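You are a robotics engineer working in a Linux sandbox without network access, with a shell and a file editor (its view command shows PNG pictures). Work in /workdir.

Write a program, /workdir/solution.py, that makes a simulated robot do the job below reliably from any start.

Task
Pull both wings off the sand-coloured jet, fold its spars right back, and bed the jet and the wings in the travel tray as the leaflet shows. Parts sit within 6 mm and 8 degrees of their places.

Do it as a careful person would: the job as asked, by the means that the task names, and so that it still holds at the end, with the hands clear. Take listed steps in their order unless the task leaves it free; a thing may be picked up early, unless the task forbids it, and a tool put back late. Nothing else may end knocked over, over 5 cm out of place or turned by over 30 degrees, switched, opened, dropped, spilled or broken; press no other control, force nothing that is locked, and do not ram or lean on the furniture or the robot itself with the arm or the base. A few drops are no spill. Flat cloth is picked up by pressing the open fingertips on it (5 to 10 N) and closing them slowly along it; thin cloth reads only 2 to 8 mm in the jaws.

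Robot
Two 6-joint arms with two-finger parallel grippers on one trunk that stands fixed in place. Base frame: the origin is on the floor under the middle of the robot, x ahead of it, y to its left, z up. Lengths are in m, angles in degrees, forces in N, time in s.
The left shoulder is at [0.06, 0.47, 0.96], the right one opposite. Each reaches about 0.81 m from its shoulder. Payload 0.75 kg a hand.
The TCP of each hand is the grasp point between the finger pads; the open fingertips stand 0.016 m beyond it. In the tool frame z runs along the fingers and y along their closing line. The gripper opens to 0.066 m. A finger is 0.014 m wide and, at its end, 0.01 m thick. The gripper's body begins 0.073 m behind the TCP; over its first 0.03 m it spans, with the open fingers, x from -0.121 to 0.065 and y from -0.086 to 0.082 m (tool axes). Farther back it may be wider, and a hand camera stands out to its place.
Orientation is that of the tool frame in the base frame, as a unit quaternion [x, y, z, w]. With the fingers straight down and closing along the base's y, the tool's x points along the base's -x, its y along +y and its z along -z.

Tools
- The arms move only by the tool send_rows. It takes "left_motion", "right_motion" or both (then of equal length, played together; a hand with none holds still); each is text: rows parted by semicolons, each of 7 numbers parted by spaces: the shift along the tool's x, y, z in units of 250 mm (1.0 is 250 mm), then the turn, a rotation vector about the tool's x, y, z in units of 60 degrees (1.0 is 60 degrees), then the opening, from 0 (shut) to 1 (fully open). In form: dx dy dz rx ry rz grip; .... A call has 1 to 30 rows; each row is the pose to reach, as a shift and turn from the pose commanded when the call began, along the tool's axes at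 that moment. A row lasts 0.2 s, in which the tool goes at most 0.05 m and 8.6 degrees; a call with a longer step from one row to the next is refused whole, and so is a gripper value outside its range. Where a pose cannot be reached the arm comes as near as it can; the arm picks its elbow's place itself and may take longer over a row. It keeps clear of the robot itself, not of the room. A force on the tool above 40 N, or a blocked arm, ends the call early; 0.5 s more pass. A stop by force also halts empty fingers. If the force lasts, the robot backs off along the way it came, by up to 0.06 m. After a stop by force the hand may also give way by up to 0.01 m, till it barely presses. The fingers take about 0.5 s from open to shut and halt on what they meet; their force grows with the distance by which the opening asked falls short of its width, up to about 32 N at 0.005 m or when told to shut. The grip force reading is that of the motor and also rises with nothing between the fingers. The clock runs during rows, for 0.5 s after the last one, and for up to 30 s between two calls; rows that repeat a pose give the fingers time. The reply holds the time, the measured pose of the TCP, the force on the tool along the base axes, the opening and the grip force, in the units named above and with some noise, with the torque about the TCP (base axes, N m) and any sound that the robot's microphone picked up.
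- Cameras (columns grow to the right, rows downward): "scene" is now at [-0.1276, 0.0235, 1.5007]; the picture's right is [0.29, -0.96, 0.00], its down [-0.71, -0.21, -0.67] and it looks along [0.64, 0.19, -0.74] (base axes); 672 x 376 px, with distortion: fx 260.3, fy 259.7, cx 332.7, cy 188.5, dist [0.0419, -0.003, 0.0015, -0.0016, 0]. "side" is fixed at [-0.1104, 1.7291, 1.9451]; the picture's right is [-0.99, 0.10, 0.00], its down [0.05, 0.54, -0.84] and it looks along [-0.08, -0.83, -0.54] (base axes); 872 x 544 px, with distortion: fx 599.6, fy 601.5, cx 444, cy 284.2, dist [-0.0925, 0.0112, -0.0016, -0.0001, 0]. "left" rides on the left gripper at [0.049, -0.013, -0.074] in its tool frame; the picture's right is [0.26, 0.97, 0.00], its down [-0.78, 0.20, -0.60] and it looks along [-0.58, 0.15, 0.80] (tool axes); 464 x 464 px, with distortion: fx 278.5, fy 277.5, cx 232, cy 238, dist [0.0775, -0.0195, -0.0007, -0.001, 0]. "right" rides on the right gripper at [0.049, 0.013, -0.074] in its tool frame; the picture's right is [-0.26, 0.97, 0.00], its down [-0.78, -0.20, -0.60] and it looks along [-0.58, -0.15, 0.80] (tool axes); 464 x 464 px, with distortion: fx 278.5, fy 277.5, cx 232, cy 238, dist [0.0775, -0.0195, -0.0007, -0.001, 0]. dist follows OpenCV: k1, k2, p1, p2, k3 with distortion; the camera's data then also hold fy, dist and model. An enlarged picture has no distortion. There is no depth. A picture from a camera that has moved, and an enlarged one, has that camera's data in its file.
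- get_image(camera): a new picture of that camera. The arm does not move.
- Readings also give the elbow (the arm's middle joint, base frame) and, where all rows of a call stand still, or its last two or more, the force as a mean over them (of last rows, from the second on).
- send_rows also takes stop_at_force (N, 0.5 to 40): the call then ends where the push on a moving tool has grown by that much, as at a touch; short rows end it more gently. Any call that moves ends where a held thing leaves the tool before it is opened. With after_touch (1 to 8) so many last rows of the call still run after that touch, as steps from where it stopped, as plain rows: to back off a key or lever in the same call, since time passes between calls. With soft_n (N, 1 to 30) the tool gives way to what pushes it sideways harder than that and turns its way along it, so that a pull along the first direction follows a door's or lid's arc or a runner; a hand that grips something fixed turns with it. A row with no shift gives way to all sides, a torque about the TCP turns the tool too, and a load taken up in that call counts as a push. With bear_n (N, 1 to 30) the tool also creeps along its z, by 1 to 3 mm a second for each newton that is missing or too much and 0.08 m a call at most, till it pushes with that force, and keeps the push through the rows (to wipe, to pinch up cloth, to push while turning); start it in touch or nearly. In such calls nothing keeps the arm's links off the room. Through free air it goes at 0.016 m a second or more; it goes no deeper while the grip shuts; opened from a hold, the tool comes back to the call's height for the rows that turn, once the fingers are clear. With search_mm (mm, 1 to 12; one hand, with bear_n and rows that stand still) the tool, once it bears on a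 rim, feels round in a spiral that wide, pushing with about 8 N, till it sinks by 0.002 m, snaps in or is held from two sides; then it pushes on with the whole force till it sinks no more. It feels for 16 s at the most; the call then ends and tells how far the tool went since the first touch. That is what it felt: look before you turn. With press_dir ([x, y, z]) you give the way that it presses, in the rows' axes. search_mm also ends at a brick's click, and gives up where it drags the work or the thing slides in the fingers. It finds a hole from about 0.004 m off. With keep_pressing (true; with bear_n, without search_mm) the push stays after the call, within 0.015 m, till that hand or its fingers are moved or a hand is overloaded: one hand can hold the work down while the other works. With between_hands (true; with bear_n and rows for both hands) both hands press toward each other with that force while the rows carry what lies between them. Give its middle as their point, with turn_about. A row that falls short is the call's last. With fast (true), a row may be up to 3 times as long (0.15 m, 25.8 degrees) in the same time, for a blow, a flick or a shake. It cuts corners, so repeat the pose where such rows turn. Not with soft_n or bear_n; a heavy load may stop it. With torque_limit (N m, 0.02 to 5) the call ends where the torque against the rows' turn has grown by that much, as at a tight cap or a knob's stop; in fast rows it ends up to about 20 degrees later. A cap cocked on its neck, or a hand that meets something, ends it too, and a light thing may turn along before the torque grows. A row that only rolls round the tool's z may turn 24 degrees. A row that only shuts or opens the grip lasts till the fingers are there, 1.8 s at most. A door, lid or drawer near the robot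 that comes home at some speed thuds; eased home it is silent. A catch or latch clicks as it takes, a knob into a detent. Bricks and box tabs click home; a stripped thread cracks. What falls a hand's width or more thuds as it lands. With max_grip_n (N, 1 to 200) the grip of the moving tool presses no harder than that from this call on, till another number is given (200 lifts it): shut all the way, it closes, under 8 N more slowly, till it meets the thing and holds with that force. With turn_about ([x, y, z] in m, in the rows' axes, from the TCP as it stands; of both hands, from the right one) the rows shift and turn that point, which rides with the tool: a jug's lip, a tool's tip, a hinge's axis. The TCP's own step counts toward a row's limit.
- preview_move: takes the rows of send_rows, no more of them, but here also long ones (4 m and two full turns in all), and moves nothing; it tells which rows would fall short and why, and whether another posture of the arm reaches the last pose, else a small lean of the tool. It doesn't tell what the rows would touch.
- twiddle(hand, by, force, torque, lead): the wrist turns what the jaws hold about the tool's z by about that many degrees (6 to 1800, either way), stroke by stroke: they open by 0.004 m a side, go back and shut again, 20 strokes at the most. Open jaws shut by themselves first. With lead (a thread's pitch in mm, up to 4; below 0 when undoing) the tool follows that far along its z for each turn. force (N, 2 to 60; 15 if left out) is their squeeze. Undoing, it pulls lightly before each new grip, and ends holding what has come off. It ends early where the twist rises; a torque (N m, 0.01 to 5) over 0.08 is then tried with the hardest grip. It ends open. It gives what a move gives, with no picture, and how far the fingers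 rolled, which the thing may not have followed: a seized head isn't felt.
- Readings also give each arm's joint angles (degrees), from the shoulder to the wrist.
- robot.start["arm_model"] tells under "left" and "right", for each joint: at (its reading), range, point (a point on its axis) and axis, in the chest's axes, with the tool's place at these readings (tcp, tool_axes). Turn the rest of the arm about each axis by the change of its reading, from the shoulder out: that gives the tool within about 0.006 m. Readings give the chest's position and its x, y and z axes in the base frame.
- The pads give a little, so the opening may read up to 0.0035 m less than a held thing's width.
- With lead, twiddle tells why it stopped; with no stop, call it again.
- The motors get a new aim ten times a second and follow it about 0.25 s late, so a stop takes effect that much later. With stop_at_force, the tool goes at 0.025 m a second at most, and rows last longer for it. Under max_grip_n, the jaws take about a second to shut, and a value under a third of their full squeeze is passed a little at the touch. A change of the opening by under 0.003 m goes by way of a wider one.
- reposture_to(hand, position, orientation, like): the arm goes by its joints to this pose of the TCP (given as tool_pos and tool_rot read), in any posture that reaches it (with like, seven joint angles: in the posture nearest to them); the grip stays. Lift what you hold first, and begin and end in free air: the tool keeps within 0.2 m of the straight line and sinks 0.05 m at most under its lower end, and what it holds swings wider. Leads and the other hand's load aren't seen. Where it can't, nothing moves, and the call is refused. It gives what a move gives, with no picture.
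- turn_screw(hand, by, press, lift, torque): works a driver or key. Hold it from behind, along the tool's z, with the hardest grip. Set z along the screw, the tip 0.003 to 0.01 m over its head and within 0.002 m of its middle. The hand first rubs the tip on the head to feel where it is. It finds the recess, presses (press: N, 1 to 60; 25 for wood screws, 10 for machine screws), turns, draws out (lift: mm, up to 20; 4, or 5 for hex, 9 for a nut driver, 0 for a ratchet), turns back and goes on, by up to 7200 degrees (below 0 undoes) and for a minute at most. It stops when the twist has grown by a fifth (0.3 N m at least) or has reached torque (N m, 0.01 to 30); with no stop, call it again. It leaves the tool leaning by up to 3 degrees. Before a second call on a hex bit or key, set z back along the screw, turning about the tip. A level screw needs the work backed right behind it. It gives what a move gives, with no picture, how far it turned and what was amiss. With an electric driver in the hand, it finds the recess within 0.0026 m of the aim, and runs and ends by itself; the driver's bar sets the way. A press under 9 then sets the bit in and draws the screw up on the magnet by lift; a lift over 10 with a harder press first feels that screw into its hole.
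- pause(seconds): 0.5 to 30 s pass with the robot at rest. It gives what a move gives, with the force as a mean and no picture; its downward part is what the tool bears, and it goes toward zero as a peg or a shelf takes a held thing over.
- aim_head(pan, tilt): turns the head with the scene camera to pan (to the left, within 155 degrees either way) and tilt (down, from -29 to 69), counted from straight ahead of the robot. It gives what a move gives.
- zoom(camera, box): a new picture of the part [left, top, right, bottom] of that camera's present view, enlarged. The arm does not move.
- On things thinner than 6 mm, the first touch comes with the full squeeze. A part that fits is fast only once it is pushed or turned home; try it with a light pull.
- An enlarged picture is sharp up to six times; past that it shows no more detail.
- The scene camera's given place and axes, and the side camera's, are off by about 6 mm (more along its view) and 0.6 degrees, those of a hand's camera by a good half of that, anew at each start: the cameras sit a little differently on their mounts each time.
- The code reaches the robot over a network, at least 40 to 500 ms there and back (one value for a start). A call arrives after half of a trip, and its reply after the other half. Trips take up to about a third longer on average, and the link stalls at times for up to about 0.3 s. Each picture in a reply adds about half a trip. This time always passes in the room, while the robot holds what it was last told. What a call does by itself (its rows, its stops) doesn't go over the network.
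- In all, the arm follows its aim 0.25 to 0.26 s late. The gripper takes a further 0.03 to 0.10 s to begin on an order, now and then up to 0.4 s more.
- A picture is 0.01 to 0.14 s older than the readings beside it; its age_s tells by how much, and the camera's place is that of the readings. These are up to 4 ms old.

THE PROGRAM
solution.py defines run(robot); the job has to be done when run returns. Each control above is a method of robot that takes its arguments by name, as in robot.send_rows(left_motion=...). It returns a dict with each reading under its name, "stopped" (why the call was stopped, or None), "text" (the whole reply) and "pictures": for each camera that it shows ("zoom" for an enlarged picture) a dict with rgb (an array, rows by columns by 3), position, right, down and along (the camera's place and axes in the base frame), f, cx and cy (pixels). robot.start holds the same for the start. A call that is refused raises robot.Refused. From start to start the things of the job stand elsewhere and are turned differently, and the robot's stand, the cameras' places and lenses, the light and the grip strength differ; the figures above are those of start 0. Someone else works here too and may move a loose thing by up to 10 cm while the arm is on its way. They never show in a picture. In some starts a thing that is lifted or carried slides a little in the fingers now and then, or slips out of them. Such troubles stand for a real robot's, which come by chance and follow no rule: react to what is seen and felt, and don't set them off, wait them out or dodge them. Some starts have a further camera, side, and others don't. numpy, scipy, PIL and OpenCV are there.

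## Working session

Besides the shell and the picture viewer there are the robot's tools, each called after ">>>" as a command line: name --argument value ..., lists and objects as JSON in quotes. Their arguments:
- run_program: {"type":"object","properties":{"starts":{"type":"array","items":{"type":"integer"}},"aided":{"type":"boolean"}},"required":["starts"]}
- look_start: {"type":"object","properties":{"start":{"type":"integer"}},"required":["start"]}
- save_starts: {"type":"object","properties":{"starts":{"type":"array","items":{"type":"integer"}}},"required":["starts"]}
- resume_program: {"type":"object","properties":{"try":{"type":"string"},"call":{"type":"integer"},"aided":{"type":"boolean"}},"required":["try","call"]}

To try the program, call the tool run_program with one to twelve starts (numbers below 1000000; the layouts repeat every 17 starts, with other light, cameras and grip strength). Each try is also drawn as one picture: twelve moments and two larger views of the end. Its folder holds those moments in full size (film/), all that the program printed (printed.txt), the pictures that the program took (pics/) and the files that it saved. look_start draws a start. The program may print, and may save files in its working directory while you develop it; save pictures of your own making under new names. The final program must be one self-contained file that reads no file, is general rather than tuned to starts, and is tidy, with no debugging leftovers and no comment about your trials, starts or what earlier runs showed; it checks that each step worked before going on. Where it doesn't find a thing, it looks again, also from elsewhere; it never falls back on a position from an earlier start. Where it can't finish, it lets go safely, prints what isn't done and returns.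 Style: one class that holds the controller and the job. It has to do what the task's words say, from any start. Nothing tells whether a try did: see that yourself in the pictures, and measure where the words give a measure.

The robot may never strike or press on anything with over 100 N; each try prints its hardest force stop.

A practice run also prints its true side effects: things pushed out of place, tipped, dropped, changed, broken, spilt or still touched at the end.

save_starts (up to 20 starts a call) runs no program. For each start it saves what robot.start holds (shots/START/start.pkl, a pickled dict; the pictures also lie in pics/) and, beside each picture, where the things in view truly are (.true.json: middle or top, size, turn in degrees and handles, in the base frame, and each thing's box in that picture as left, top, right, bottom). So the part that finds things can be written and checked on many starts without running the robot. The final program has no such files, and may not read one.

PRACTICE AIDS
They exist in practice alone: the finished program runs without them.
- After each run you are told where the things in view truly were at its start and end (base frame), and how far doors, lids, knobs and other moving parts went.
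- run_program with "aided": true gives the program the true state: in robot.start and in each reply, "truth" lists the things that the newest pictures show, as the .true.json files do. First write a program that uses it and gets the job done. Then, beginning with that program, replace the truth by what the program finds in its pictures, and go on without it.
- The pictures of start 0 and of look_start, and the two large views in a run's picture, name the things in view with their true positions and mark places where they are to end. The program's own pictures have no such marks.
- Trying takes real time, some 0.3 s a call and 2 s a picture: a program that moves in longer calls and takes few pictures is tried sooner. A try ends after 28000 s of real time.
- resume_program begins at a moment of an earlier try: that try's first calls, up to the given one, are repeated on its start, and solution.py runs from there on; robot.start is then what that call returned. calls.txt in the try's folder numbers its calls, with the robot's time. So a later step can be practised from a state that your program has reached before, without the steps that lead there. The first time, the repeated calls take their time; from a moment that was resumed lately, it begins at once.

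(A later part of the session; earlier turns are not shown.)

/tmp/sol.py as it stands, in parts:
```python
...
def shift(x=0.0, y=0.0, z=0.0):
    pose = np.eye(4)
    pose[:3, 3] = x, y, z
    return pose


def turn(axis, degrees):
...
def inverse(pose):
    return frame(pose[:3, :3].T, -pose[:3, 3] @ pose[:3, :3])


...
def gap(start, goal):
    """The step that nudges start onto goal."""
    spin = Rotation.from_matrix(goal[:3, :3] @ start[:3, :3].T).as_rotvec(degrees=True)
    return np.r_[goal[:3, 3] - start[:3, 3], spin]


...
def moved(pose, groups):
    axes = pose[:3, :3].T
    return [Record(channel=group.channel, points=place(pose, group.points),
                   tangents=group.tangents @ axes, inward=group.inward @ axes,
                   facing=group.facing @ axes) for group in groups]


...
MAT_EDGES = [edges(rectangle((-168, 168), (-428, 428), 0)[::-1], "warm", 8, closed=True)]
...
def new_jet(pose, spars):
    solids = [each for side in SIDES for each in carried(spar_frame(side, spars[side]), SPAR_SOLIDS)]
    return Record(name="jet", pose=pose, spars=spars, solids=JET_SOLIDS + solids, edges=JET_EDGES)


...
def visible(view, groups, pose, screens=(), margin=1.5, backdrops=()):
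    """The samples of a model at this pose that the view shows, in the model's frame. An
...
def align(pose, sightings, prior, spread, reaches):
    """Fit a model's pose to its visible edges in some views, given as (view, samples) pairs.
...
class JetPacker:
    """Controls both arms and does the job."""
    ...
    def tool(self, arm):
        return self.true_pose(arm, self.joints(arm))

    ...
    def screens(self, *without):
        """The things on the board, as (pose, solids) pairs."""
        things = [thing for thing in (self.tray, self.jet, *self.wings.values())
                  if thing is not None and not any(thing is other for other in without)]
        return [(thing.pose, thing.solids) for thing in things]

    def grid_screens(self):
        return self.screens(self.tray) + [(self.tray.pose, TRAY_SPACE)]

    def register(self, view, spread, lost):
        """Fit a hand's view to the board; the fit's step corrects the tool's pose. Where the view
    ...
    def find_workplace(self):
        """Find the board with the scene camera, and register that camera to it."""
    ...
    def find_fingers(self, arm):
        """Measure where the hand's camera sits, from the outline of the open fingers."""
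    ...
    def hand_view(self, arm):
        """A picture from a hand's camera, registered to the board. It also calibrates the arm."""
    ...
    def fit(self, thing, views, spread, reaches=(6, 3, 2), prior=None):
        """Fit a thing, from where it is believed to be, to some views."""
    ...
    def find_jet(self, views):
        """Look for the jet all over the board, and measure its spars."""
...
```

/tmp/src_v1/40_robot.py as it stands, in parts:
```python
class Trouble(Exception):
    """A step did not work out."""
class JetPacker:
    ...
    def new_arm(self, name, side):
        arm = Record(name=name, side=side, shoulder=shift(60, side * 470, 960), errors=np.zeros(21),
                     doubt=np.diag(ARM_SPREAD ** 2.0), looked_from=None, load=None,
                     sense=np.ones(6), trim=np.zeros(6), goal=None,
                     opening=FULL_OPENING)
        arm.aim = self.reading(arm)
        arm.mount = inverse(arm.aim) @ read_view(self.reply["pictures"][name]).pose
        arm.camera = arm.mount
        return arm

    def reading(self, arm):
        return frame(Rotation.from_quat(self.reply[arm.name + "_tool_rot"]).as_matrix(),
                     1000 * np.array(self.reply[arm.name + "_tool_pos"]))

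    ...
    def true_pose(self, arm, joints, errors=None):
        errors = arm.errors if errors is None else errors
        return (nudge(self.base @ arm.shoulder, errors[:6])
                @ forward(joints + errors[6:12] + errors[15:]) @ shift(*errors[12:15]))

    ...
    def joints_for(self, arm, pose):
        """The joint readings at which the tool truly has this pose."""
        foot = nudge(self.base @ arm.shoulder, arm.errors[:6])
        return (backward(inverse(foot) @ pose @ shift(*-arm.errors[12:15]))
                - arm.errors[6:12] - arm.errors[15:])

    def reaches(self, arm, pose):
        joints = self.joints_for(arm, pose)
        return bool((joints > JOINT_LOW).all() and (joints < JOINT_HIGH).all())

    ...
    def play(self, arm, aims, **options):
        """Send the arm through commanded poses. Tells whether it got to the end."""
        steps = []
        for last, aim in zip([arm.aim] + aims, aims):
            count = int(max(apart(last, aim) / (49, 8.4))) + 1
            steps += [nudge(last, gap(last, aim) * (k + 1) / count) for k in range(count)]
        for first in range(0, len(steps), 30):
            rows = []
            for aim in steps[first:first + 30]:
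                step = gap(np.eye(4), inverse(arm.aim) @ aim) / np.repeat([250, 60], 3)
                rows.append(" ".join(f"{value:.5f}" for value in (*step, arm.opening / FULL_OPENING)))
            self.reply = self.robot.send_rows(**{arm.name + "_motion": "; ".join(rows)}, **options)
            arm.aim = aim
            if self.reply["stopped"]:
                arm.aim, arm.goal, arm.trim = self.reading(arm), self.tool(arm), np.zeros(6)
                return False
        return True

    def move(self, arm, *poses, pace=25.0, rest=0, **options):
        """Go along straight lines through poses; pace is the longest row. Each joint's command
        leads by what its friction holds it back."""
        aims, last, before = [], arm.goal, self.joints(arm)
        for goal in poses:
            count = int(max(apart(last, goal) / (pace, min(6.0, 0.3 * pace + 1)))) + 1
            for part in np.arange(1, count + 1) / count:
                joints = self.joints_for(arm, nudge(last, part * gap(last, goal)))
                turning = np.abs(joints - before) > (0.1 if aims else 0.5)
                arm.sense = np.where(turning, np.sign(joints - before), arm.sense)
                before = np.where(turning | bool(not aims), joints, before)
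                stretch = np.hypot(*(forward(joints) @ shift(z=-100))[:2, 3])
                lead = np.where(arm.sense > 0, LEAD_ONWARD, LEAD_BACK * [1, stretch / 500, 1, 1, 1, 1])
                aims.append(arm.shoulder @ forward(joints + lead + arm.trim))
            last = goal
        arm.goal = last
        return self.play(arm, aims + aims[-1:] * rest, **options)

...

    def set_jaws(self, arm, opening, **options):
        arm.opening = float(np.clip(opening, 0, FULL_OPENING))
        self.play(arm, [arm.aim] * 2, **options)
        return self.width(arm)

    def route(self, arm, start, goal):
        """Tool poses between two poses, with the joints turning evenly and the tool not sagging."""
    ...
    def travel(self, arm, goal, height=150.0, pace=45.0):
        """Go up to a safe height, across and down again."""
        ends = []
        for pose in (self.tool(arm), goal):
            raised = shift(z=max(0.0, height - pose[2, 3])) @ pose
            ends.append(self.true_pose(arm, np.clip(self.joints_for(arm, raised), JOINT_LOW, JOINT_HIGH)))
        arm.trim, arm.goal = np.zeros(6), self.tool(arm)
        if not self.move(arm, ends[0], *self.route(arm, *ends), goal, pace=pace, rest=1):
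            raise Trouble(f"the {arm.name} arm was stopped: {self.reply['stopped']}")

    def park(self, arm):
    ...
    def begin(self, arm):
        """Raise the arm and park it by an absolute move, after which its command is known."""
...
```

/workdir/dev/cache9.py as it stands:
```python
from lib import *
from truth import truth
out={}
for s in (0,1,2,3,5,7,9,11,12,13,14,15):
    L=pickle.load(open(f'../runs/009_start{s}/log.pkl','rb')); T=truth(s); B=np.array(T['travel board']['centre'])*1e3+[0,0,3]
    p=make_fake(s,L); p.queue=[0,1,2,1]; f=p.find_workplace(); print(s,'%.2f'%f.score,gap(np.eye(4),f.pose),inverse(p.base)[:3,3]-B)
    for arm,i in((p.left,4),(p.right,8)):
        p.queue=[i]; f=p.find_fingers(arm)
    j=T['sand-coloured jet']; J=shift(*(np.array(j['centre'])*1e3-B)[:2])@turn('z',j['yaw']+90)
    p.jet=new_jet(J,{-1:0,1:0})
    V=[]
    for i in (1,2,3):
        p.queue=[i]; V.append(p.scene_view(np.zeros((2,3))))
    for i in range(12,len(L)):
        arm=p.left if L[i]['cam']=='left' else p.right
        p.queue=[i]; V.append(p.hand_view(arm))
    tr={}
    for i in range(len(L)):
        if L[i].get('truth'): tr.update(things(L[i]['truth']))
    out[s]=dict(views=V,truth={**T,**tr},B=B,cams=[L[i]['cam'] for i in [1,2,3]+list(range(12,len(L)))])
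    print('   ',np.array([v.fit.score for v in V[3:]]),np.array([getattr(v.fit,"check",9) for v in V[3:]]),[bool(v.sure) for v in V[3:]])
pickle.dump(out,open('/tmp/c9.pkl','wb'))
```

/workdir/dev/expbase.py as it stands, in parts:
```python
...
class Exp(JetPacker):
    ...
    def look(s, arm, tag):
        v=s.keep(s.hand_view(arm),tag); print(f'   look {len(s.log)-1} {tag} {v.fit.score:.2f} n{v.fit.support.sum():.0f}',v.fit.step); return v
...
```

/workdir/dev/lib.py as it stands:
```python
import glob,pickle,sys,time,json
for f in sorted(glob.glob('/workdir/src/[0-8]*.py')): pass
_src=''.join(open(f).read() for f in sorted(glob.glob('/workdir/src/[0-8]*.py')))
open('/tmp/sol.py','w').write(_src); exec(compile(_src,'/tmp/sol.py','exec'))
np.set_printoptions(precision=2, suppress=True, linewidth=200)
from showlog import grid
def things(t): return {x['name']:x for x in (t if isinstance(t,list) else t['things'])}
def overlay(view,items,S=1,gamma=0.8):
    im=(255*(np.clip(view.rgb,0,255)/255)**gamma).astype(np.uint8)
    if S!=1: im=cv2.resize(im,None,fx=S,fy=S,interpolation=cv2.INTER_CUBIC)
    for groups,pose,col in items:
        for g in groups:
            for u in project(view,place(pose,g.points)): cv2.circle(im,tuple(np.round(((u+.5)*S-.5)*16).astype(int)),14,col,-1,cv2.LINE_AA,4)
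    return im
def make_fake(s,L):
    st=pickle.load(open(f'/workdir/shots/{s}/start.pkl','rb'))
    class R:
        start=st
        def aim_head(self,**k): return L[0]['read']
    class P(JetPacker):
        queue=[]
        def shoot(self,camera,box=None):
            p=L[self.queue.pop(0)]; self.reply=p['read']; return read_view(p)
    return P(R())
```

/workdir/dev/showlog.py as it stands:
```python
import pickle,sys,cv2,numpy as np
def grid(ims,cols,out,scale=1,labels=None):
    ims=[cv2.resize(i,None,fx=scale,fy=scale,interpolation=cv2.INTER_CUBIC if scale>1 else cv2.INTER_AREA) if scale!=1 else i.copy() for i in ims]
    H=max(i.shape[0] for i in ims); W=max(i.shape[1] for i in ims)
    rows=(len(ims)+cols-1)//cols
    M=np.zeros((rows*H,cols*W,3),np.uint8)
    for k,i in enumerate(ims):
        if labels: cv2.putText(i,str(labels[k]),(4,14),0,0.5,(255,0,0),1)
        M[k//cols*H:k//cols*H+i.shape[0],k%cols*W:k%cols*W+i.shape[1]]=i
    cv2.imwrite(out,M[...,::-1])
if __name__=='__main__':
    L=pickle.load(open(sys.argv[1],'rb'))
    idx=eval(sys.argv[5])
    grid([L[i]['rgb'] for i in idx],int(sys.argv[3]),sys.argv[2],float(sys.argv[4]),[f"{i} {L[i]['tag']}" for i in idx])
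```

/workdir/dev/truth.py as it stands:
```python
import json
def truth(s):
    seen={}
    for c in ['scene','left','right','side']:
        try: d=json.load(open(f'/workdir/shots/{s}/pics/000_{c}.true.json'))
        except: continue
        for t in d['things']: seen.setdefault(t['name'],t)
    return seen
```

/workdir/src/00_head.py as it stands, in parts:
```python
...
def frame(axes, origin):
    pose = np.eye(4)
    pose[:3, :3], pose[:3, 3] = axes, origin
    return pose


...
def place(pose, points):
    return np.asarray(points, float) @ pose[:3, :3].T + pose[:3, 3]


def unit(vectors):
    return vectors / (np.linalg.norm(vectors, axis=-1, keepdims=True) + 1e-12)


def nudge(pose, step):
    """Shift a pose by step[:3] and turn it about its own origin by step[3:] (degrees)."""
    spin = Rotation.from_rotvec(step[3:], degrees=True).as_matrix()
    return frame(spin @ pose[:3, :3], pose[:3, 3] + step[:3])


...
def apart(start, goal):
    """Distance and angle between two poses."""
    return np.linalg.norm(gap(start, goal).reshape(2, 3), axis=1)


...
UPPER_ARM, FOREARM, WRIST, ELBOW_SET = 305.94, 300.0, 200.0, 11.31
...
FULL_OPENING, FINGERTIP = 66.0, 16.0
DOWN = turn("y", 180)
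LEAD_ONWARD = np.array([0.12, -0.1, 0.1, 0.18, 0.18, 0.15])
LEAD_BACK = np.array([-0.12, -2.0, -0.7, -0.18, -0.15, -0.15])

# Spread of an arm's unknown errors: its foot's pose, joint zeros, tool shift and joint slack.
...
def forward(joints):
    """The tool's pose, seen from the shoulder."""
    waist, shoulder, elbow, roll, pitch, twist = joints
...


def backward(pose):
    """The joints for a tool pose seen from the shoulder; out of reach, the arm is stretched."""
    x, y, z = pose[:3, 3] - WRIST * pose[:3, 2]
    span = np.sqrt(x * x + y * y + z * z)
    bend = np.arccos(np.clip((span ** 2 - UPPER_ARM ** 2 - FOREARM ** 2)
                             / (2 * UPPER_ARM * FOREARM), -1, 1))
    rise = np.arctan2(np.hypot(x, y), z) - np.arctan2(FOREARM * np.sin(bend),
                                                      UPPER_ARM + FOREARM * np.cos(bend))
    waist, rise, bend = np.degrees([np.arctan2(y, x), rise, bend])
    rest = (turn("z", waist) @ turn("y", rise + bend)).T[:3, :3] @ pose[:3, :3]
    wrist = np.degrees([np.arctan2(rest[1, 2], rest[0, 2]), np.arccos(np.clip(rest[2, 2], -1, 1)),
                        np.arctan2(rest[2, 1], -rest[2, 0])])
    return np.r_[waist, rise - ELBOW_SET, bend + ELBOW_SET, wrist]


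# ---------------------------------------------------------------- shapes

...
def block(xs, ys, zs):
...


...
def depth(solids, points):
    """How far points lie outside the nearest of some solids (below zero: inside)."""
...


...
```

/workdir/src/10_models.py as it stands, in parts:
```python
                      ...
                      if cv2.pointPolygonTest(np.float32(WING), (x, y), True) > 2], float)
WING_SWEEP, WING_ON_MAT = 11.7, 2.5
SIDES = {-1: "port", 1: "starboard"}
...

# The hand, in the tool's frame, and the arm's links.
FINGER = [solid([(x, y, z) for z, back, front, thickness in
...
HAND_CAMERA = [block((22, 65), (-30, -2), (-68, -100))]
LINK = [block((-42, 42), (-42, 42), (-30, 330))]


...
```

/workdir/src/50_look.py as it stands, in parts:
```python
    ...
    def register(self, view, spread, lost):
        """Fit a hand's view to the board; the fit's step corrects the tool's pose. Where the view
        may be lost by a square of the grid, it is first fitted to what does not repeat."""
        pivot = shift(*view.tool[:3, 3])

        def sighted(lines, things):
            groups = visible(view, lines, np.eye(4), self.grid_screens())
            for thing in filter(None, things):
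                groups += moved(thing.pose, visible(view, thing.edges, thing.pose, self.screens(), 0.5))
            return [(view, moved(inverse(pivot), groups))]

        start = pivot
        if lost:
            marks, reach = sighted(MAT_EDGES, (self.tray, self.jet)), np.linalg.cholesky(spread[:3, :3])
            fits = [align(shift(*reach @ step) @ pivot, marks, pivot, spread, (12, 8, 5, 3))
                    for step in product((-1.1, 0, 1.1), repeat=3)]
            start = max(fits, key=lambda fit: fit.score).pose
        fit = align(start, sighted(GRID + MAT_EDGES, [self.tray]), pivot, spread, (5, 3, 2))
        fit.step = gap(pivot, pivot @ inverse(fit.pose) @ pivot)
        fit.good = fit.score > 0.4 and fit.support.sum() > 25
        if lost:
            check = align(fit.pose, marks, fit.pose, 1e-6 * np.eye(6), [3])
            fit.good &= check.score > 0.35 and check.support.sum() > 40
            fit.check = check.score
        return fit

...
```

View /workdir/v/a.png

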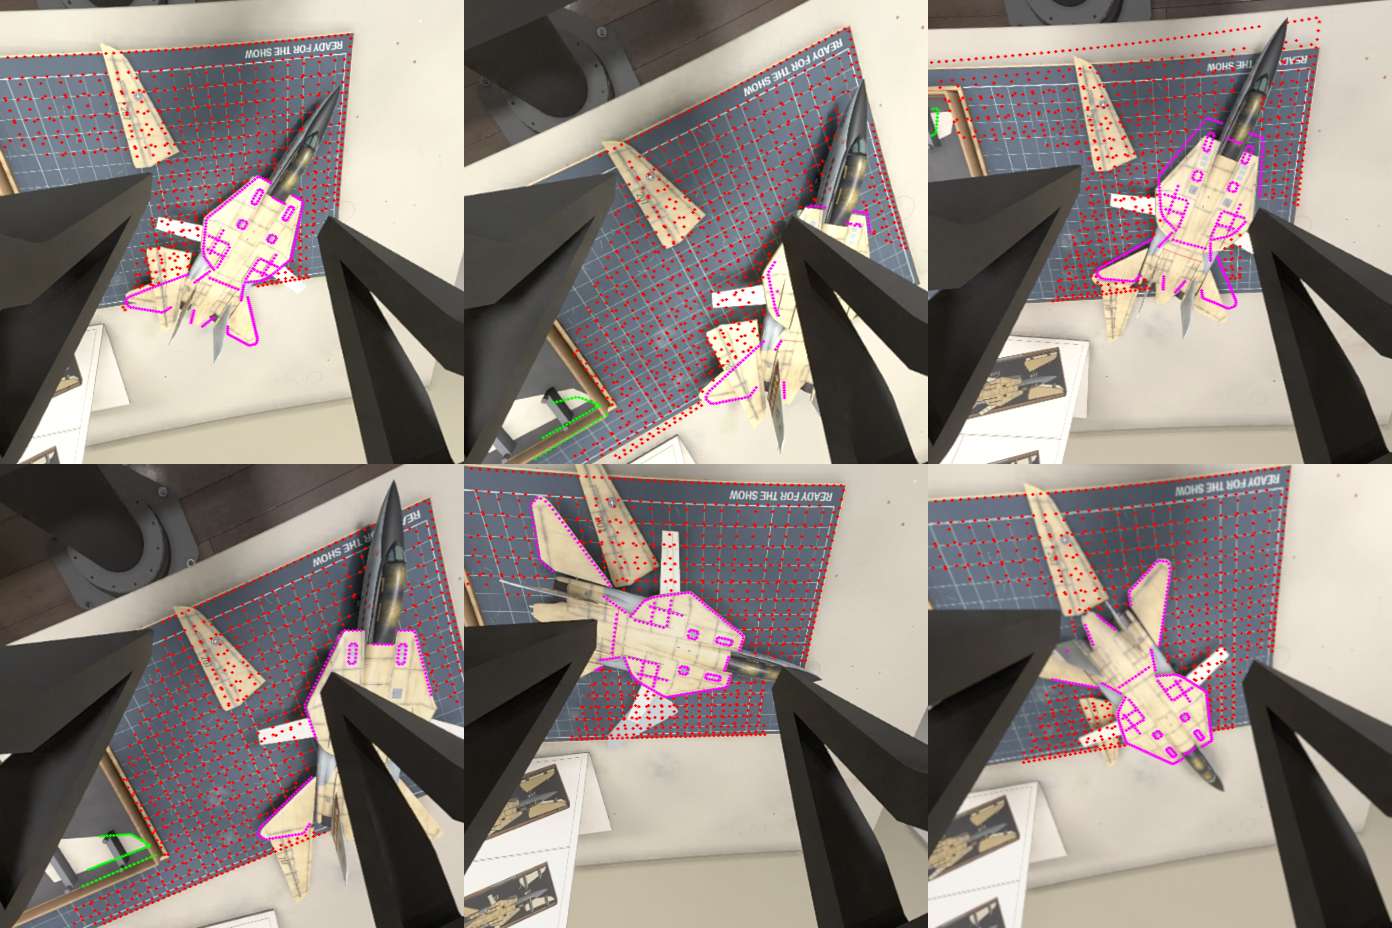

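```bash
cd /workdir/dev && cat > t31.py <<'E'
from lib import *
from truth import truth
ims=[]
for s in (1,5):
    L=pickle.load(open(f'../runs/009_start{s}/log.pkl','rb')); T=truth(s); B=np.array(T['travel board']['centre'])*1e3+[0,0,3]
    p=make_fake(s,L); p.queue=[0,1,2,1]; f=p.find_workplace()
    p.queue=[4]; f=p.find_fingers(p.left); print('fingers',f.score,gap(np.eye(4),f.pose))
    j=T['sand-coloured jet']; J=shift(*(np.array(j['centre'])*1e3-B)[:2])@turn('z',j['yaw']+90)
    p.jet=new_jet(J,{-1:0,1:0})
    def reg(view,spread,lost):
        print('spread',np.sqrt(np.diag(spread)),'errors',p.left.errors[:15])
        pivot=shift(*view.tool[:3,3])
        def sighted(lines, things):
            groups = visible(view, lines, np.eye(4), p.grid_screens())
            for thing in filter(None, things):
                groups += moved(thing.pose, visible(view, thing.edges, thing.pose, p.screens(), 0.5))
            return [(view, moved(inverse(pivot), groups))]
        marks, reach = sighted(MAT_EDGES, (p.tray, p.jet)), np.linalg.cholesky(spread[:3, :3])
        fits = [align(shift(*reach @ step) @ pivot, marks, pivot, spread, (12, 8, 5, 3)) for step in product((-2,-1, 0, 1,2), repeat=3)]
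        fits.sort(key=lambda f:-f.score)
        for f in fits[:40:4]: print('%.2f'%f.score,gap(pivot,f.pose))
        ims.append(overlay(view,[(marks[0][1],fits[0].pose,(255,0,0))],2))
        return JetPacker.register(p,view,spread,lost)
    p.register=reg
    p.queue=[12]; v=p.hand_view(p.left)
grid(ims,2,'../v/a.png')
E
python3 t31.py
```

```text
fingers 0.9983435061654328 [ 3.81  2.54  1.57 -0.03  0.05 -0.06]
spread [10.58 10.83 12.82  0.2   0.21  0.22] errors [ 0.    0.    0.    0.04 -0.01 -0.01 -0.01  0.26  0.37  3.49  2.35 -0.84  0.    0.    0.  ]
0.66 [ 4.04 15.65 -1.22  0.11 -0.02  0.01]
0.66 [ 4.09 15.59 -1.29  0.11 -0.02  0.03]
0.66 [ 4.09 15.57 -1.32  0.11 -0.02  0.03]
0.66 [ 4.09 15.57 -1.32  0.11 -0.02  0.03]
0.66 [ 4.09 15.57 -1.32  0.11 -0.02  0.03]
0.66 [ 4.09 15.57 -1.33  0.11 -0.02  0.03]
0.66 [ 4.08 15.55 -1.35  0.11 -0.02  0.04]
0.63 [ 3.23 15.75  0.36  0.1   0.02 -0.08]
0.59 [ 4.01 15.2  -2.96  0.09 -0.    0.09]
0.26 [ 7.49 13.42 14.87  0.03  0.05  0.17]
fingers 0.9917391971537276 [ 3.78  0.55  1.33  0.02  0.06 -0.3 ]
spread [10.55 11.16 12.87  0.21  0.22  0.25] errors [ 0.    0.    0.   -0.06  0.05  0.32  0.32  0.09  0.14 -6.08  0.5  -4.18  0.    0.    0.  ]
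0.77 [ -9.58 -31.    -6.95  -0.02   0.28   0.01]
0.77 [ -9.61 -30.99  -6.87  -0.02   0.28   0.  ]
0.77 [ -9.61 -30.99  -6.87  -0.02   0.28   0.  ]
0.28 [-12.21 -18.34 -15.78  -0.01   0.16  -0.07]
0.23 [-11.4   -9.38  -8.91  -0.05   0.07  -0.1 ]
0.23 [-11.58   7.96  -8.67  -0.03   0.03  -0.11]
0.22 [ -8.77 -15.2    3.02   0.01   0.12  -0.14]
0.20 [-4.29  4.89 31.04  0.04 -0.06 -0.17]
0.19 [-10.83  21.51  -4.7    0.06   0.01  -0.13]
0.19 [-10.81  21.47  -4.52   0.05   0.01  -0.13]
```

View /workdir/v/a.png

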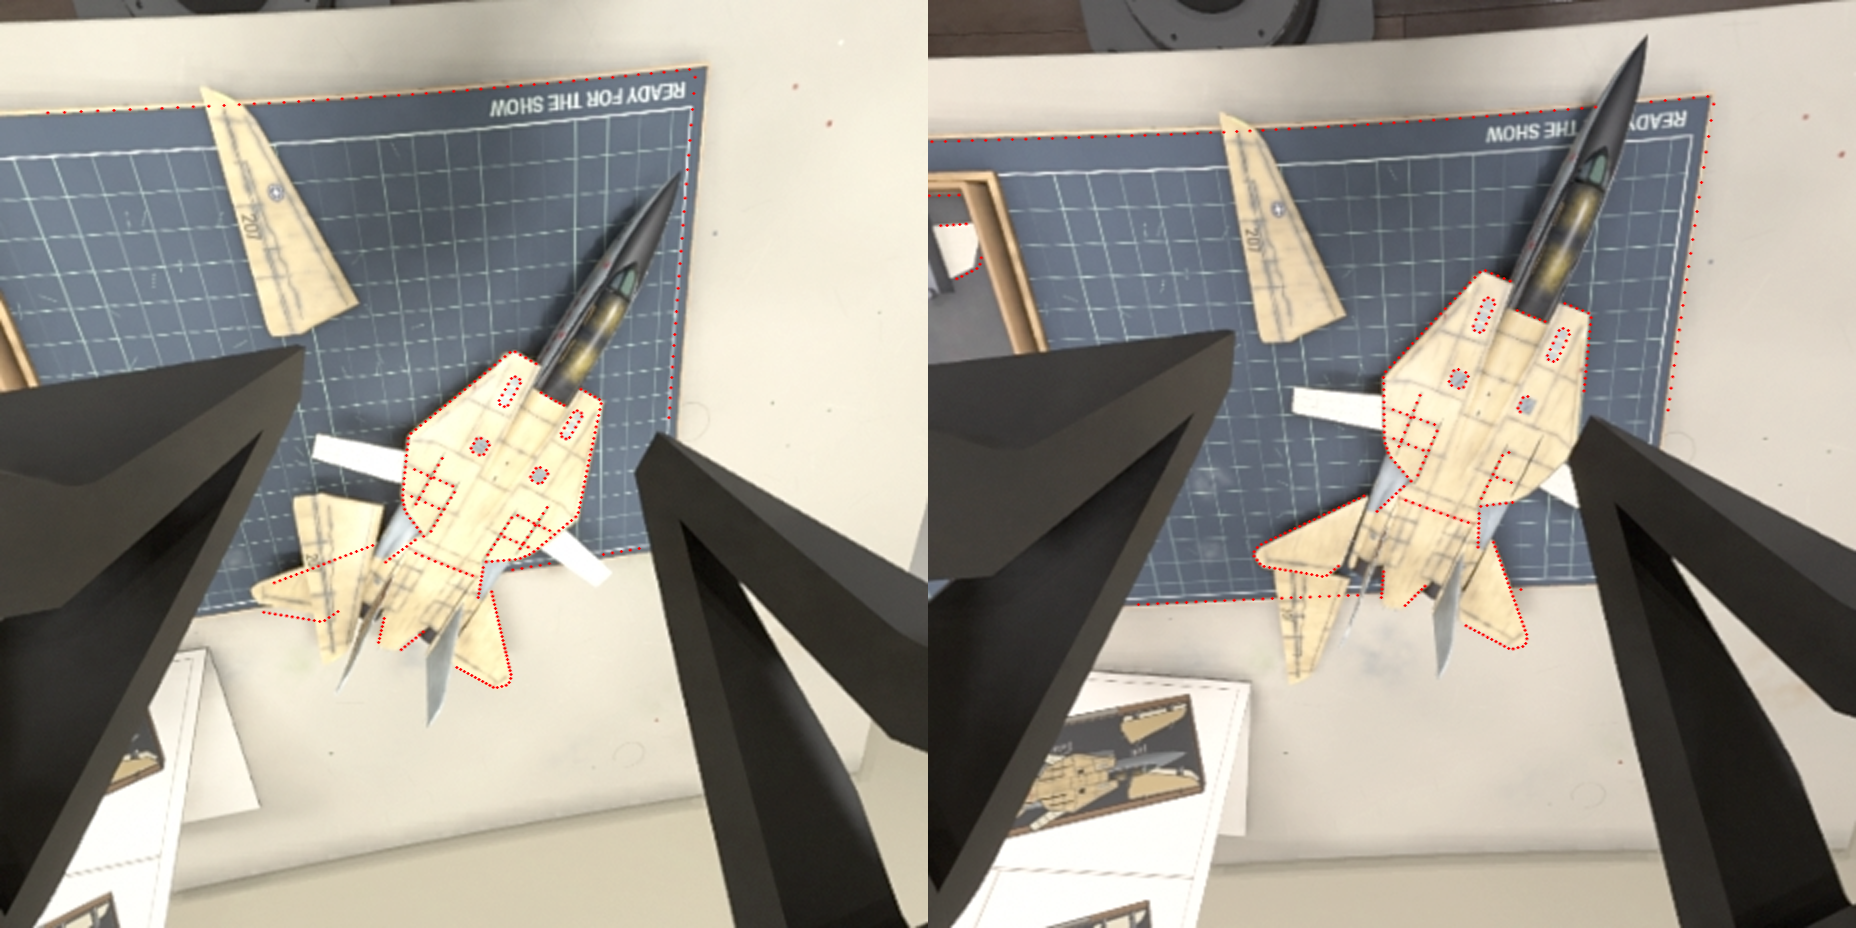

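```bash
cd /workdir && python3 - <<'E'
import re
p='src/50_look.py'; s=open(p).read()
s=s.replace("""            fits = [align(shift(*reach @ step) @ pivot, marks, pivot, spread, (12, 8, 5, 3))
                    for step in product((-1.1, 0, 1.1), repeat=3)]
""","""            fits = [align(shift(*reach @ step) @ pivot, marks, pivot, spread, (12, 8, 5, 3))
                    for step in product(range(-3, 4), range(-3, 4), (-1.3, 0, 1.3))
                    if np.linalg.norm(step) < 3.4]
""").replace("check.score > 0.35","check.score > 0.5")
open(p,'w').write(s)
p='dev/cache9.py'; s=open(p).read()
s=s.replace("""    p.jet=new_jet(J,{-1:0,1:0})
""","").replace("""    for i in range(12,len(L)):""","""    p.find_jet(V[1:2])
    for i in range(12,len(L)):""")
open(p,'w').write(s)
E
cd dev && time python3 cache9.py; cat > t32.py <<'E'
from lib import *
for r in ('018_start4','018_start6'):
    M=pickle.load(open(f'../runs/{r}/moves.pkl','rb'))
    print(r)
    for m in M[4:46]:
        if m['arm']=='left': print(m['rows'],'moved',m['read']-m['read0'],'lead',m['aim']-m['read'])
E
python3 t32.py | head -45
```

```text
0 0.46 [ 0.92 -0.   -0.97  0.02 -0.04 -0.  ] [ 6.77 -5.72 -4.1 ]
    [0.69 0.76 0.76 0.92] [0.88 9.   0.93 9.  ] [True, True, True, True]
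1 0.51 [ 0.98 -0.27 -1.06  0.07 -0.03  0.01] [ 5.88  6.41 -1.27]
    [0.53 0.75 0.79 0.94] [0.36 0.8  0.9  9.  ] [False, True, True, True]
2 0.41 [ 0.62 -0.04 -0.73  0.02 -0.01  0.01] [ 2.02  4.17 -3.32]
    [] [] []
3 0.47 [ 0.39 -0.79 -0.26  0.14  0.01  0.06] [14.8  -8.18 -3.61]
    [0.63 0.8  0.94] [0.76 0.92 9.  ] [True, True, True]
5 0.46 [ 0.32 -0.19 -0.44  0.03 -0.01  0.01] [ 7.42 12.49  3.68]
    [0.61 0.75 0.81 0.92] [0.67 9.   0.93 9.  ] [True, True, True, True]
7 0.43 [ 0.48 -0.29 -0.38  0.05 -0.04  0.02] [13.69  4.07 -2.82]
    [0.64 0.72 0.77 0.93] [0.83 9.   0.88 9.  ] [True, True, True, True]
9 0.44 [ 0.65 -0.06 -0.36  0.05 -0.16  0.  ] [9.76 6.82 5.27]
    [] [] []
11 0.45 [ 0.81 -0.31 -0.87  0.01 -0.01 -0.  ] [5.55 4.46 5.13]
    [0.82 0.95] [0.91 9.  ] [True, True]
12 0.47 [ 1.07 -0.21 -1.44 -0.02  0.   -0.03] [4.4  5.62 1.87]
    [0.69 0.76 0.79 0.94] [0.91 9.   0.93 9.  ] [True, True, True, True]
13 0.50 [ 0.72 -0.43 -0.94  0.06  0.03  0.02] [12.7   8.69 -9.39]
    [0.61 0.65 0.79 0.93] [0.71 9.   0.78 9.  ] [True, True, True, True]
14 0.52 [ 1.09 -0.22 -1.19  0.06 -0.05  0.02] [ 5.85 -2.71  2.61]
    [0.67 0.75 0.79 0.94] [0.8  9.   0.91 9.  ] [True, True, True, True]
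15 0.46 [ 0.54 -0.61 -0.77  0.05  0.01  0.03] [-4.22  1.51 11.92]
    [0.76 0.92] [0.94 9.  ] [True, True]
018_start4
7 moved [-0.41  6.14  1.4  -0.08 -7.69  0.09] lead [-0.02 -0.49  0.16  0.09 -0.09 -0.14]
2 moved [ 0.01  0.01  0.07 -0.   -0.08  0.01] lead [ 0.05 -0.82  0.14  0.3   0.05 -0.14]
2 moved [-0.03  0.03  0.17  0.48  0.09  0.03] lead [ 0.16 -1.17 -0.04  0.04  0.08 -0.16]
2 moved [ 0.03 -0.01  0.03 -0.   -0.01 -0.2 ] lead [ 0.23 -1.5  -0.21 -0.12  0.14  0.02]
3 moved [-0.01  0.51  0.17 -0.06 -1.83 -0.19] lead [ 0.23 -0.21 -0.28 -0.07  0.06  0.22]
2 moved [ 0.01  0.54 -0.03 -0.07 -0.02  0.06] lead [ 0.29 -0.04 -0.47 -0.12  0.08  0.45]
2 moved [ 0.1   0.03 -0.04 -0.11  0.08  0.06] lead [ 0.19 -0.07 -0.44 -0.   -0.    0.4 ]
47 moved [  1.7   30.38 -65.36   0.46  36.22 214.41] lead [ 0.12 -1.36  1.05 -0.14 -1.03  0.26]
4 moved [ 0.14  0.52  3.03 -0.16 -4.34  0.66] lead [-0.02  0.29 -0.78  0.02 -0.06 -0.4 ]
2 moved [-0.    0.77 -1.53  0.02  0.51 -0.85] lead [-0.14 -0.17 -0.04 -0.13 -0.5   0.15]
2 moved [ 0.01  0.05 -0.08  0.    0.03  0.01] lead [-0.25 -0.52  0.84 -0.27 -0.87  0.38]
2 moved [ 0.03 -0.2   0.3  -0.06 -0.01  0.04] lead [-0.29 -0.32  0.54 -0.21 -0.86  0.34]
3 moved [ -0.01  -1.55 -10.42  -0.16  11.18   0.08] lead [-0.25 -4.19  3.21 -0.05 -1.63  0.26]
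37 moved [  -0.8   -16.82   38.49    3.69  -30.39 -180.63] lead [-0.14 -2.46  0.03 -0.12 -0.15  0.03]
5 moved [-0.41  3.6   0.84 -0.25 -3.83 -0.64] lead [-0.14 -0.54  0.1  -0.04 -0.54 -0.05]
2 moved [ 0.04 -0.02  0.09 -0.06 -0.39 -0.06] lead [-0.19 -0.87  0.01 -0.15 -0.46  0.1 ]
2 moved [-0.01 -0.07  0.18 -0.35 -0.31  0.5 ] lead [-0.23 -1.14 -0.25  0.07 -0.16 -0.27]
2 moved [-0.01 -0.02  0.03  0.01 -0.02 -0.13] lead [-0.25 -1.4  -0.49  0.22  0.11 -0.42]
6 moved [ 0.    0.07  0.01 -0.02 -1.07  0.02] lead [-0.26 -0.26 -0.45  0.28 -0.08 -0.53]
2 moved [-0.27  0.07  0.08  0.35 -0.09 -0.43] lead [ 0.   -0.33 -0.53 -0.07  0.02 -0.1 ]
9 moved [ 0.03 -1.6  -0.21  0.03  1.73 -0.06] lead [0. 0. 0. 0. 0. 0.]
4 moved [-0.01  1.86 -0.25 -0.15 -1.17 -0.  ] lead [-0.02  0.12 -0.76 -0.    0.06  0.12]
2 moved [ 0.02 -0.05  0.07 -0.01 -0.03  0.13] lead [-0.04  0.17 -0.84  0.01  0.08 -0.01]
2 moved [-0.03 -4.47 -1.23  0.03  5.51  0.07] lead [ 0.03 -1.87 -0.62 -0.19  0.22  0.27]
9 moved [ -3.85 -10.58  22.14  14.22 -16.21 -32.08] lead [-0.14 -1.63  0.16  0.33 -0.16 -0.28]
5 moved [-0.12  4.78  0.6   1.46 -4.55 -2.01] lead [-0.   -0.39  0.07  0.19 -0.03 -0.08]
2 moved [ 0.09 -0.03  0.09 -0.02 -0.12  0.33] lead [ 0.   -0.59 -0.04  0.22  0.19 -0.35]
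2 moved [-0.02  0.02 -0.01  0.19  0.21 -0.23] lead [ 0.05 -0.81 -0.11  0.05  0.16 -0.32]
2 moved [ 0.02  0.01 -0.07 -0.07  0.25 -0.14] lead [ 0.07 -1.03 -0.12 -0.01 -0.07 -0.19]
6 moved [ 0.04  0.33 -0.03  0.13 -1.19 -0.45] lead [ 0.02  0.02 -0.12  0.36 -0.16 -0.41]
2 moved [-0.    0.09 -0.06  0.07 -0.18 -0.08] lead [ 0.02 -0.07 -0.06  0.29  0.03 -0.33]
9 moved [ 0.08 -4.81 -0.63 -1.71  4.85  2.06] lead [-0.09 -1.75 -0.51  0.03  0.07  0.15]
6 moved [-0.12  4.5   0.47  1.95 -4.16 -2.11] lead [ 0.02 -0.06 -0.02 -0.06 -0.14 -0.11]
2 moved [ 0.03  0.08  0.01 -0.12 -0.04  0.09] lead [-0.01 -0.14 -0.03  0.06 -0.1  -0.19]
2 moved [ 0.09 -5.57 -0.71 -2.25  5.44  2.44] lead [-0.05 -1.64 -0.7   0.14  0.13  0.22]
4 moved [-0.24  0.35  1.51  0.92 -1.   -0.19] lead [ 0.07  0.49 -0.4  -0.16 -0.11  0.36]
5 moved [-0.04  4.48  0.18  1.24 -4.39 -1.7 ] lead [ 0.08  0.06 -0.06  0.04 -0.08 -0.27]
2 moved [-0.03  0.12  0.02  0.39  0.   -1.  ] lead [ 0.27  0.07 -0.22 -0.46 -0.03  0.63]
2 moved [ 0.21  0.04 -0.01 -0.74 -0.2   0.65] lead [ 0.24  0.06 -0.35 -0.08  0.22  0.28]
2 moved [ 0.04 -0.04  0.14 -0.08 -0.21  0.18] lead [ 0.22  0.1  -0.63  0.18  0.64  0.29]
6 moved [-0.01  1.07 -0.15  1.   -0.78 -0.76] lead [ 0.22  0.42 -0.51  0.04  0.14  0.07]
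2 moved [-0.07  0.    0.    0.09 -0.14 -0.15] lead [ 0.29  0.41 -0.51 -0.05  0.28  0.22]
018_start6
7 moved [-0.1   6.26  0.88 -0.07 -6.85  0.29] lead [-0.14 -0.35 -0.07  0.21 -0.03 -0.34]
real	2m36.168s
user	2m33.912s
sys	0m2.885s
```

```bash
cd /workdir && python3 - <<'E'
p='src/00_head.py'; s=open(p).read()
a=s.index('def backward(pose):'); b=s.index('# ---------------------------------------------------------------- shapes')
s=s[:a]+'''def backward(poses):
    """The joints for tool poses seen from the shoulder; out of reach, the arm is stretched."""
    x, y, z = np.moveaxis(poses[..., :3, 3] - WRIST * poses[..., :3, 2], -1, 0)
    bend = np.arccos(np.clip((x * x + y * y + z * z - UPPER_ARM ** 2 - FOREARM ** 2)
                             / (2 * UPPER_ARM * FOREARM), -1, 1))
    rise = np.arctan2(np.hypot(x, y), z) - np.arctan2(FOREARM * np.sin(bend),
                                                      UPPER_ARM + FOREARM * np.cos(bend))
    waist = np.arctan2(y, x)
    along = np.stack([np.cos(waist) * np.sin(rise + bend), np.sin(waist) * np.sin(rise + bend),
                      np.cos(rise + bend)], -1)
    across = np.stack([-np.sin(waist), np.cos(waist), 0 * waist], -1)
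    rest = np.stack([np.cross(across, along), across, along], -2) @ poses[..., :3, :3]
    joints = [waist, rise, bend, np.arctan2(rest[..., 1, 2], rest[..., 0, 2]),
              np.arccos(np.clip(rest[..., 2, 2], -1, 1)), np.arctan2(rest[..., 2, 1], -rest[..., 2, 0])]
    return np.degrees(np.stack(joints, -1)) + [0, -ELBOW_SET, ELBOW_SET, 0, 0, 0]


def tool_at(tips, along, closing):
    """The tool's pose from its fingertips' place, the fingers' direction and their closing line."""
    along = unit(along)
    closing = unit(closing - along * (closing @ along))
    return frame(np.c_[np.cross(closing, along), closing, along], tips - FINGERTIP * along)


def slanted(bearing, angle):
    """The direction that leans by an angle from the vertical toward a bearing."""
    return (turn("z", bearing) @ turn("y", angle))[:3, 2]


'''+s[b:]
s=s.replace('''LEAD_ONWARD = np.array([0.12, -0.1, 0.1, 0.18, 0.18, 0.15])
LEAD_BACK = np.array([-0.12, -2.0, -0.7, -0.18, -0.15, -0.15])
''','''
# By how much friction holds each joint back from its command, turning back and turning onward.
JOINT_LAG = np.array([[-0.12, -1.7, -0.6, -0.15, -0.13, -0.15], [0.12, -0.1, 0.1, 0.15, 0.15, 0.15]])
JOINT_CLOSE = np.array([0.05, 0.07, 0.09, 0.2, 0.15, 0.25])
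''')
s+='''

def clearance(pose, solids, points):
    """How far some solids at a pose stay from the points, up to 30 mm."""
    local = place(inverse(pose), points)
    least = 30.0
    for each in solids:
        near = ((local > each.corners.min(0) - least) & (local < each.corners.max(0) + least)).all(1)
        if near.any():
            least = min(least, depth([each], local[near]).min())
    return least
'''
open(p,'w').write(s)

p='src/10_models.py'; s=open(p).read()
s=s.replace("LINK = [block((-42, 42), (-42, 42), (-30, 330))]\n","").replace("# The hand, in the tool's frame, and the arm's links.","# The hand, in the tool's frame.")
s=s.replace("WING_SWEEP, WING_ON_MAT = 11.7, 2.5","WING_SWEEP, WING_ON_MAT, WING_ON_SPAR = 11.7, 2.5, shift(64, -13)")
open(p,'w').write(s)

p='src/40_robot.py'; s=open(p).read()
a=s.index('    def move(self'); b=s.index('    def set_jaws')
s=s[:a]+'''    def move(self, arm, *poses, pace=25.0, rest=1, **options):
        """Go along straight lines through poses; pace is the longest row. Each joint's command
        leads by what its friction holds it back."""
        aims, last, before = [], arm.goal, self.joints(arm)
        for goal in poses:
            count = int(max(apart(last, goal) / (pace, min(6.0, 0.3 * pace + 1)))) + 1
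            for part in np.arange(1, count + 1) / count:
                joints = self.joints_for(arm, nudge(last, part * gap(last, goal)))
                if count == 1 or aims:
                    turning = np.abs(joints - before) > JOINT_CLOSE
                    arm.onward = np.where(turning, joints > before, arm.onward)
                    before = np.where(turning, joints, before)
                else:
                    before = joints
                lag = JOINT_LAG + arm.trim
                lag[0, 1] *= np.hypot(*(forward(joints) @ shift(z=-100))[:2, 3]) / 500
                aims.append(arm.shoulder @ forward(joints + np.where(arm.onward, lag[1], lag[0])))
            last = goal
        arm.goal = last
        if not self.play(arm, aims + aims[-1:] * rest, **options):
            raise Trouble(f"the {arm.name} arm was stopped: {self.reply['stopped']}")

    def settle(self, arm, pose, within=1.0, tries=6, pace=10.0):
        """Go to a pose and trim the command until the tool is there. Gives the distance left."""
        self.move(arm, pose, pace=pace)
        for _ in range(tries):
            distance, angle = apart(self.tool(arm), pose)
            if distance < within and angle < 0.6 * within + 0.2:
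                break
            miss = self.joints_for(arm, pose) - self.joints(arm)
            arm.trim += np.array([~arm.onward, arm.onward]) * miss * (np.abs(miss) > JOINT_CLOSE)
            arm.trim = np.clip(arm.trim, -1.5, 1.5)
            self.move(arm, pose)
        return apart(self.tool(arm), pose)[0]

'''+s[b:]
s=s.replace("sense=np.ones(6), trim=np.zeros(6), goal=None,\n                     opening=FULL_OPENING)","hold=None, goal=None, opening=FULL_OPENING, parked=False,\n                     onward=np.ones(6, bool), trim=np.zeros((2, 6)))")
s=s.replace("arm.aim, arm.goal, arm.trim = self.reading(arm), self.tool(arm), np.zeros(6)","arm.aim, arm.goal = self.reading(arm), self.tool(arm)")
s=s.replace("""        arm.trim, arm.goal = np.zeros(6), self.tool(arm)
        if not self.move(arm, ends[0], *self.route(arm, *ends), goal, pace=pace, rest=1):
            raise Trouble(f"the {arm.name} arm was stopped: {self.reply['stopped']}")
""","""        arm.trim, arm.goal, arm.parked = np.zeros((2, 6)), self.tool(arm), False
        self.move(arm, ends[0], *self.route(arm, *ends), goal, pace=pace)
""")
open(p,'w').write(s)
E
cat > dev/e8.py <<'E'
def experiment(e):
    import time
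    t=time.time(); c=time.process_time(); x=0
    while time.process_time()-c<5: x+=1
    f=open('res.txt','w'); print('wall for 5 s cpu',time.time()-t,x,file=f)
    e.begin(e.right); e.begin(e.left); e.find_workplace(); R=e.right; e.find_fingers(R)
    print({k:v for k,v in e.reply.items() if k.startswith('right')},file=f)
    e.travel(R,shift(-120,-200,230)@DOWN); e.look(R,'a')
    rng=np.random.default_rng(0)
    for P in (shift(-90,-95,70)@turn('z',78)@DOWN, shift(30,-105,70)@turn('z',78)@turn('y',-24)@DOWN):
        if not e.reaches(R,P): print('no reach',file=f); continue
        e.travel(R,shift(z=40)@P); e.look(R,'b'); print(e.joints(R),file=f)
        for k in range(8):
            T=shift(*rng.normal(0,2,3))@P if k%4!=3 else shift(z=-10)@T
            n=len(e.moves); d=e.settle(R,T,0.6,8)
            hist=[np.linalg.norm(e.true_pose(R,m['read'])[:3,3]-T[:3,3]) for m in e.moves[n:]]
            v=e.hand_view(R); print(np.array(hist),'true miss',gap(T,e.tool(R)),'%.2f'%v.fit.score,file=f,flush=True)
        print(R.trim.round(2).tolist(),file=f)
E
./build.sh e8.py
```

```text
(no output)
```

>>> run_program --starts '[4,6,16,21]' --aided true

```text
start 4: the program ran to its end; ended at 178 s after 137 calls; force stops 0; side effects: none; picture: runs/019_start4/film.png
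truly, at the start (base frame, m): sand-coloured jet middle [0.497, 0.278, 0.8], turned -133.0 degrees; sand-coloured port wing middle [0.347, 0.118, 0.753], turned -101.0 degrees; sand-coloured starboard wing middle [0.585, 0.119, 0.753], turned -90.0 degrees; travel board middle [0.455, -0.05, 0.747], turned -90.0 degrees; port stub spar middle [0.405, 0.298, 0.797], turned to 0.0 degrees (shut 48.0, open 0.0); travel tray middle [0.435, -0.265, 0.763], turned -90.0 degrees; starboard stub spar middle [0.524, 0.187, 0.797], turned to 0.0 degrees (shut 48.0, open 0.0)
truly, at the end (base frame, m): sand-coloured jet middle [0.497, 0.278, 0.8], turned -133.0 degrees; sand-coloured port wing middle [0.347, 0.118, 0.753], turned -101.0 degrees; sand-coloured starboard wing middle [0.585, 0.119, 0.753], turned -90.0 degrees; travel board middle [0.455, -0.05, 0.747], turned -90.0 degrees; travel tray middle [0.435, -0.265, 0.763], turned -90.0 degrees; travel leaflet middle [0.76, -0.251, 0.873], turned -86.0 degrees; starboard stub spar middle [0.524, 0.187, 0.797], turned to 0.0 degrees (shut 48.0, open 0.0); port stub spar middle [0.405, 0.298, 0.797], turned to 0.0 degrees (shut 48.0, open 0.0)
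truly, parts that move: port stub spar turns from 48 (shut) to 0 (open) degrees: 0 at the start, 0 to 0 on the way, 0 at the end; starboard stub spar turns from 48 (shut) to 0 (open) degrees: 0 at the start, 0 to 0 on the way, 0 at the end
   look 0 a 0.75 n388 [  1.7 -13.   -3.3   0.1   0.    0.1]
   look 1 b 0.38 n463 [ 3.5 -5.1  0.3  0.1 -0.1 -0. ]
   look 2 b 0.43 n363 [ 1.5 -0.9  0.3  0.1 -0.2 -0.3]

start 6: the program ran to its end; ended at 215 s after 138 calls; force stops 0; side effects: none; picture: runs/019_start6/film.png
truly, at the start (base frame, m): sand-coloured jet middle [0.534, 0.234, 0.8], turned -129.0 degrees; sand-coloured port wing middle [0.346, 0.108, 0.753], turned -96.0 degrees; sand-coloured starboard wing middle [0.584, 0.118, 0.753], turned -90.0 degrees; port stub spar middle [0.44, 0.247, 0.797], turned to 0.0 degrees (shut 48.0, open 0.0); travel board middle [0.455, -0.05, 0.747], turned -90.0 degrees; starboard stub spar middle [0.568, 0.145, 0.797], turned to 0.0 degrees (shut 48.0, open 0.0); travel tray middle [0.435, -0.265, 0.763], turned -90.0 degrees
truly, at the end (base frame, m): sand-coloured jet middle [0.534, 0.234, 0.8], turned -129.0 degrees; sand-coloured port wing middle [0.346, 0.108, 0.753], turned -96.0 degrees; sand-coloured starboard wing middle [0.584, 0.118, 0.753], turned -90.0 degrees; travel board middle [0.455, -0.05, 0.747], turned -90.0 degrees; travel tray middle [0.435, -0.265, 0.763], turned -90.0 degrees; travel leaflet middle [0.789, -0.246, 0.873], turned -92.0 degrees; starboard stub spar middle [0.568, 0.145, 0.797], turned to 0.0 degrees (shut 48.0, open 0.0); port stub spar middle [0.44, 0.247, 0.797], turned to 0.0 degrees (shut 48.0, open 0.0)
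truly, parts that move: port stub spar turns from 48 (shut) to 0 (open) degrees: 0 at the start, 0 to 0 on the way, 0 at the end; starboard stub spar turns from 48 (shut) to 0 (open) degrees: 0 at the start, 0 to 0 on the way, 0 at the end
   look 0 a 0.81 n322 [-6.8  8.9  5.2  0.7  0.2  0.6]
   look 1 b 0.35 n418 [ 2.2 -3.  -1.2 -0.5  0.3 -0.1]
   look 2 b 0.34 n275 [ 2.9 -2.2 -2.7 -0.3  0.5  0. ]

start 16: the program ran to its end; ended at 237 s after 147 calls; force stops 0; side effects: none; picture: runs/019_start16/film.png
truly, at the start (base frame, m): sand-coloured jet middle [0.515, 0.225, 0.8], turned -90.0 degrees; sand-coloured port wing middle [0.395, 0.169, 0.797], turned -90.0 degrees; sand-coloured starboard wing middle [0.635, 0.169, 0.797], turned -90.0 degrees; port stub spar middle [0.434, 0.177, 0.797], turned to 0.0 degrees (shut 48.0, open 0.0); travel tray middle [0.485, -0.215, 0.763], turned -90.0 degrees; travel board middle [0.505, 0.0, 0.747], turned -90.0 degrees
truly, at the end (base frame, m): sand-coloured jet middle [0.515, 0.225, 0.8], turned -90.0 degrees; sand-coloured port wing middle [0.395, 0.169, 0.797], turned -90.0 degrees; sand-coloured starboard wing middle [0.635, 0.169, 0.797], turned -90.0 degrees; travel board middle [0.505, 0.0, 0.747], turned -90.0 degrees; travel tray middle [0.485, -0.215, 0.763], turned -90.0 degrees; starboard stub spar middle [0.596, 0.177, 0.797], turned to 0.0 degrees (shut 48.0, open 0.0); port stub spar middle [0.434, 0.177, 0.797], turned to 0.0 degrees (shut 48.0, open 0.0); travel leaflet middle [0.838, -0.213, 0.873], turned -94.0 degrees
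truly, parts that move: port stub spar turns from 48 (shut) to 0 (open) degrees: 0 at the start, 0 to 0 on the way, 0 at the end; starboard stub spar turns from 48 (shut) to 0 (open) degrees: 0 at the start, 0 to 0 on the way, 0 at the end
   look 0 a 0.76 n308 [-12.7   4.6  -1.3   0.3   0.1  -0. ]
   look 1 b 0.26 n304 [ 3.4 -4.   0.7 -0.1  0.3  0. ]
   look 2 b 0.31 n249 [ 5.1 -4.4 -1.7 -0.2  0.3 -0.1]

start 21: the program ran to its end; ended at 187 s after 154 calls; force stops 0; side effects: none; picture: runs/019_start21/film.png
truly, at the start (base frame, m): sand-coloured jet middle [0.497, 0.278, 0.8], turned -133.0 degrees; sand-coloured port wing middle [0.347, 0.118, 0.753], turned -101.0 degrees; sand-coloured starboard wing middle [0.585, 0.119, 0.753], turned -90.0 degrees; travel board middle [0.455, -0.05, 0.747], turned -90.0 degrees; travel tray middle [0.435, -0.265, 0.763], turned -90.0 degrees; starboard stub spar middle [0.524, 0.187, 0.797], turned to 0.0 degrees (shut 48.0, open 0.0); port stub spar middle [0.404, 0.298, 0.797], turned to 0.0 degrees (shut 48.0, open 0.0)
truly, at the end (base frame, m): sand-coloured jet middle [0.497, 0.278, 0.8], turned -133.0 degrees; sand-coloured port wing middle [0.347, 0.118, 0.753], turned -101.0 degrees; sand-coloured starboard wing middle [0.585, 0.119, 0.753], turned -90.0 degrees; travel board middle [0.455, -0.05, 0.747], turned -90.0 degrees; travel tray middle [0.435, -0.265, 0.763], turned -90.0 degrees; travel leaflet middle [0.76, -0.25, 0.873], turned -86.0 degrees; starboard stub spar middle [0.524, 0.187, 0.797], turned to 0.0 degrees (shut 48.0, open 0.0); port stub spar middle [0.404, 0.298, 0.797], turned to 0.0 degrees (shut 48.0, open 0.0)
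truly, parts that move: starboard stub spar turns from 48 (shut) to 0 (open) degrees: 0 at the start, 0 to 0 on the way, 0 at the end; port stub spar turns from 48 (shut) to 0 (open) degrees: 0 at the start, 0 to 0 on the way, 0 at the end
   look 0 a 0.75 n392 [ 7.1 -7.5 -2.2  0.1  0.1  0.1]
   look 1 b 0.39 n442 [ 5.3 -6.5  1.3 -0.5  0.3 -0.1]
   look 2 b 0.45 n334 [ 1.1 -2.  -1.3 -0.2 -0.  -0.3]
```

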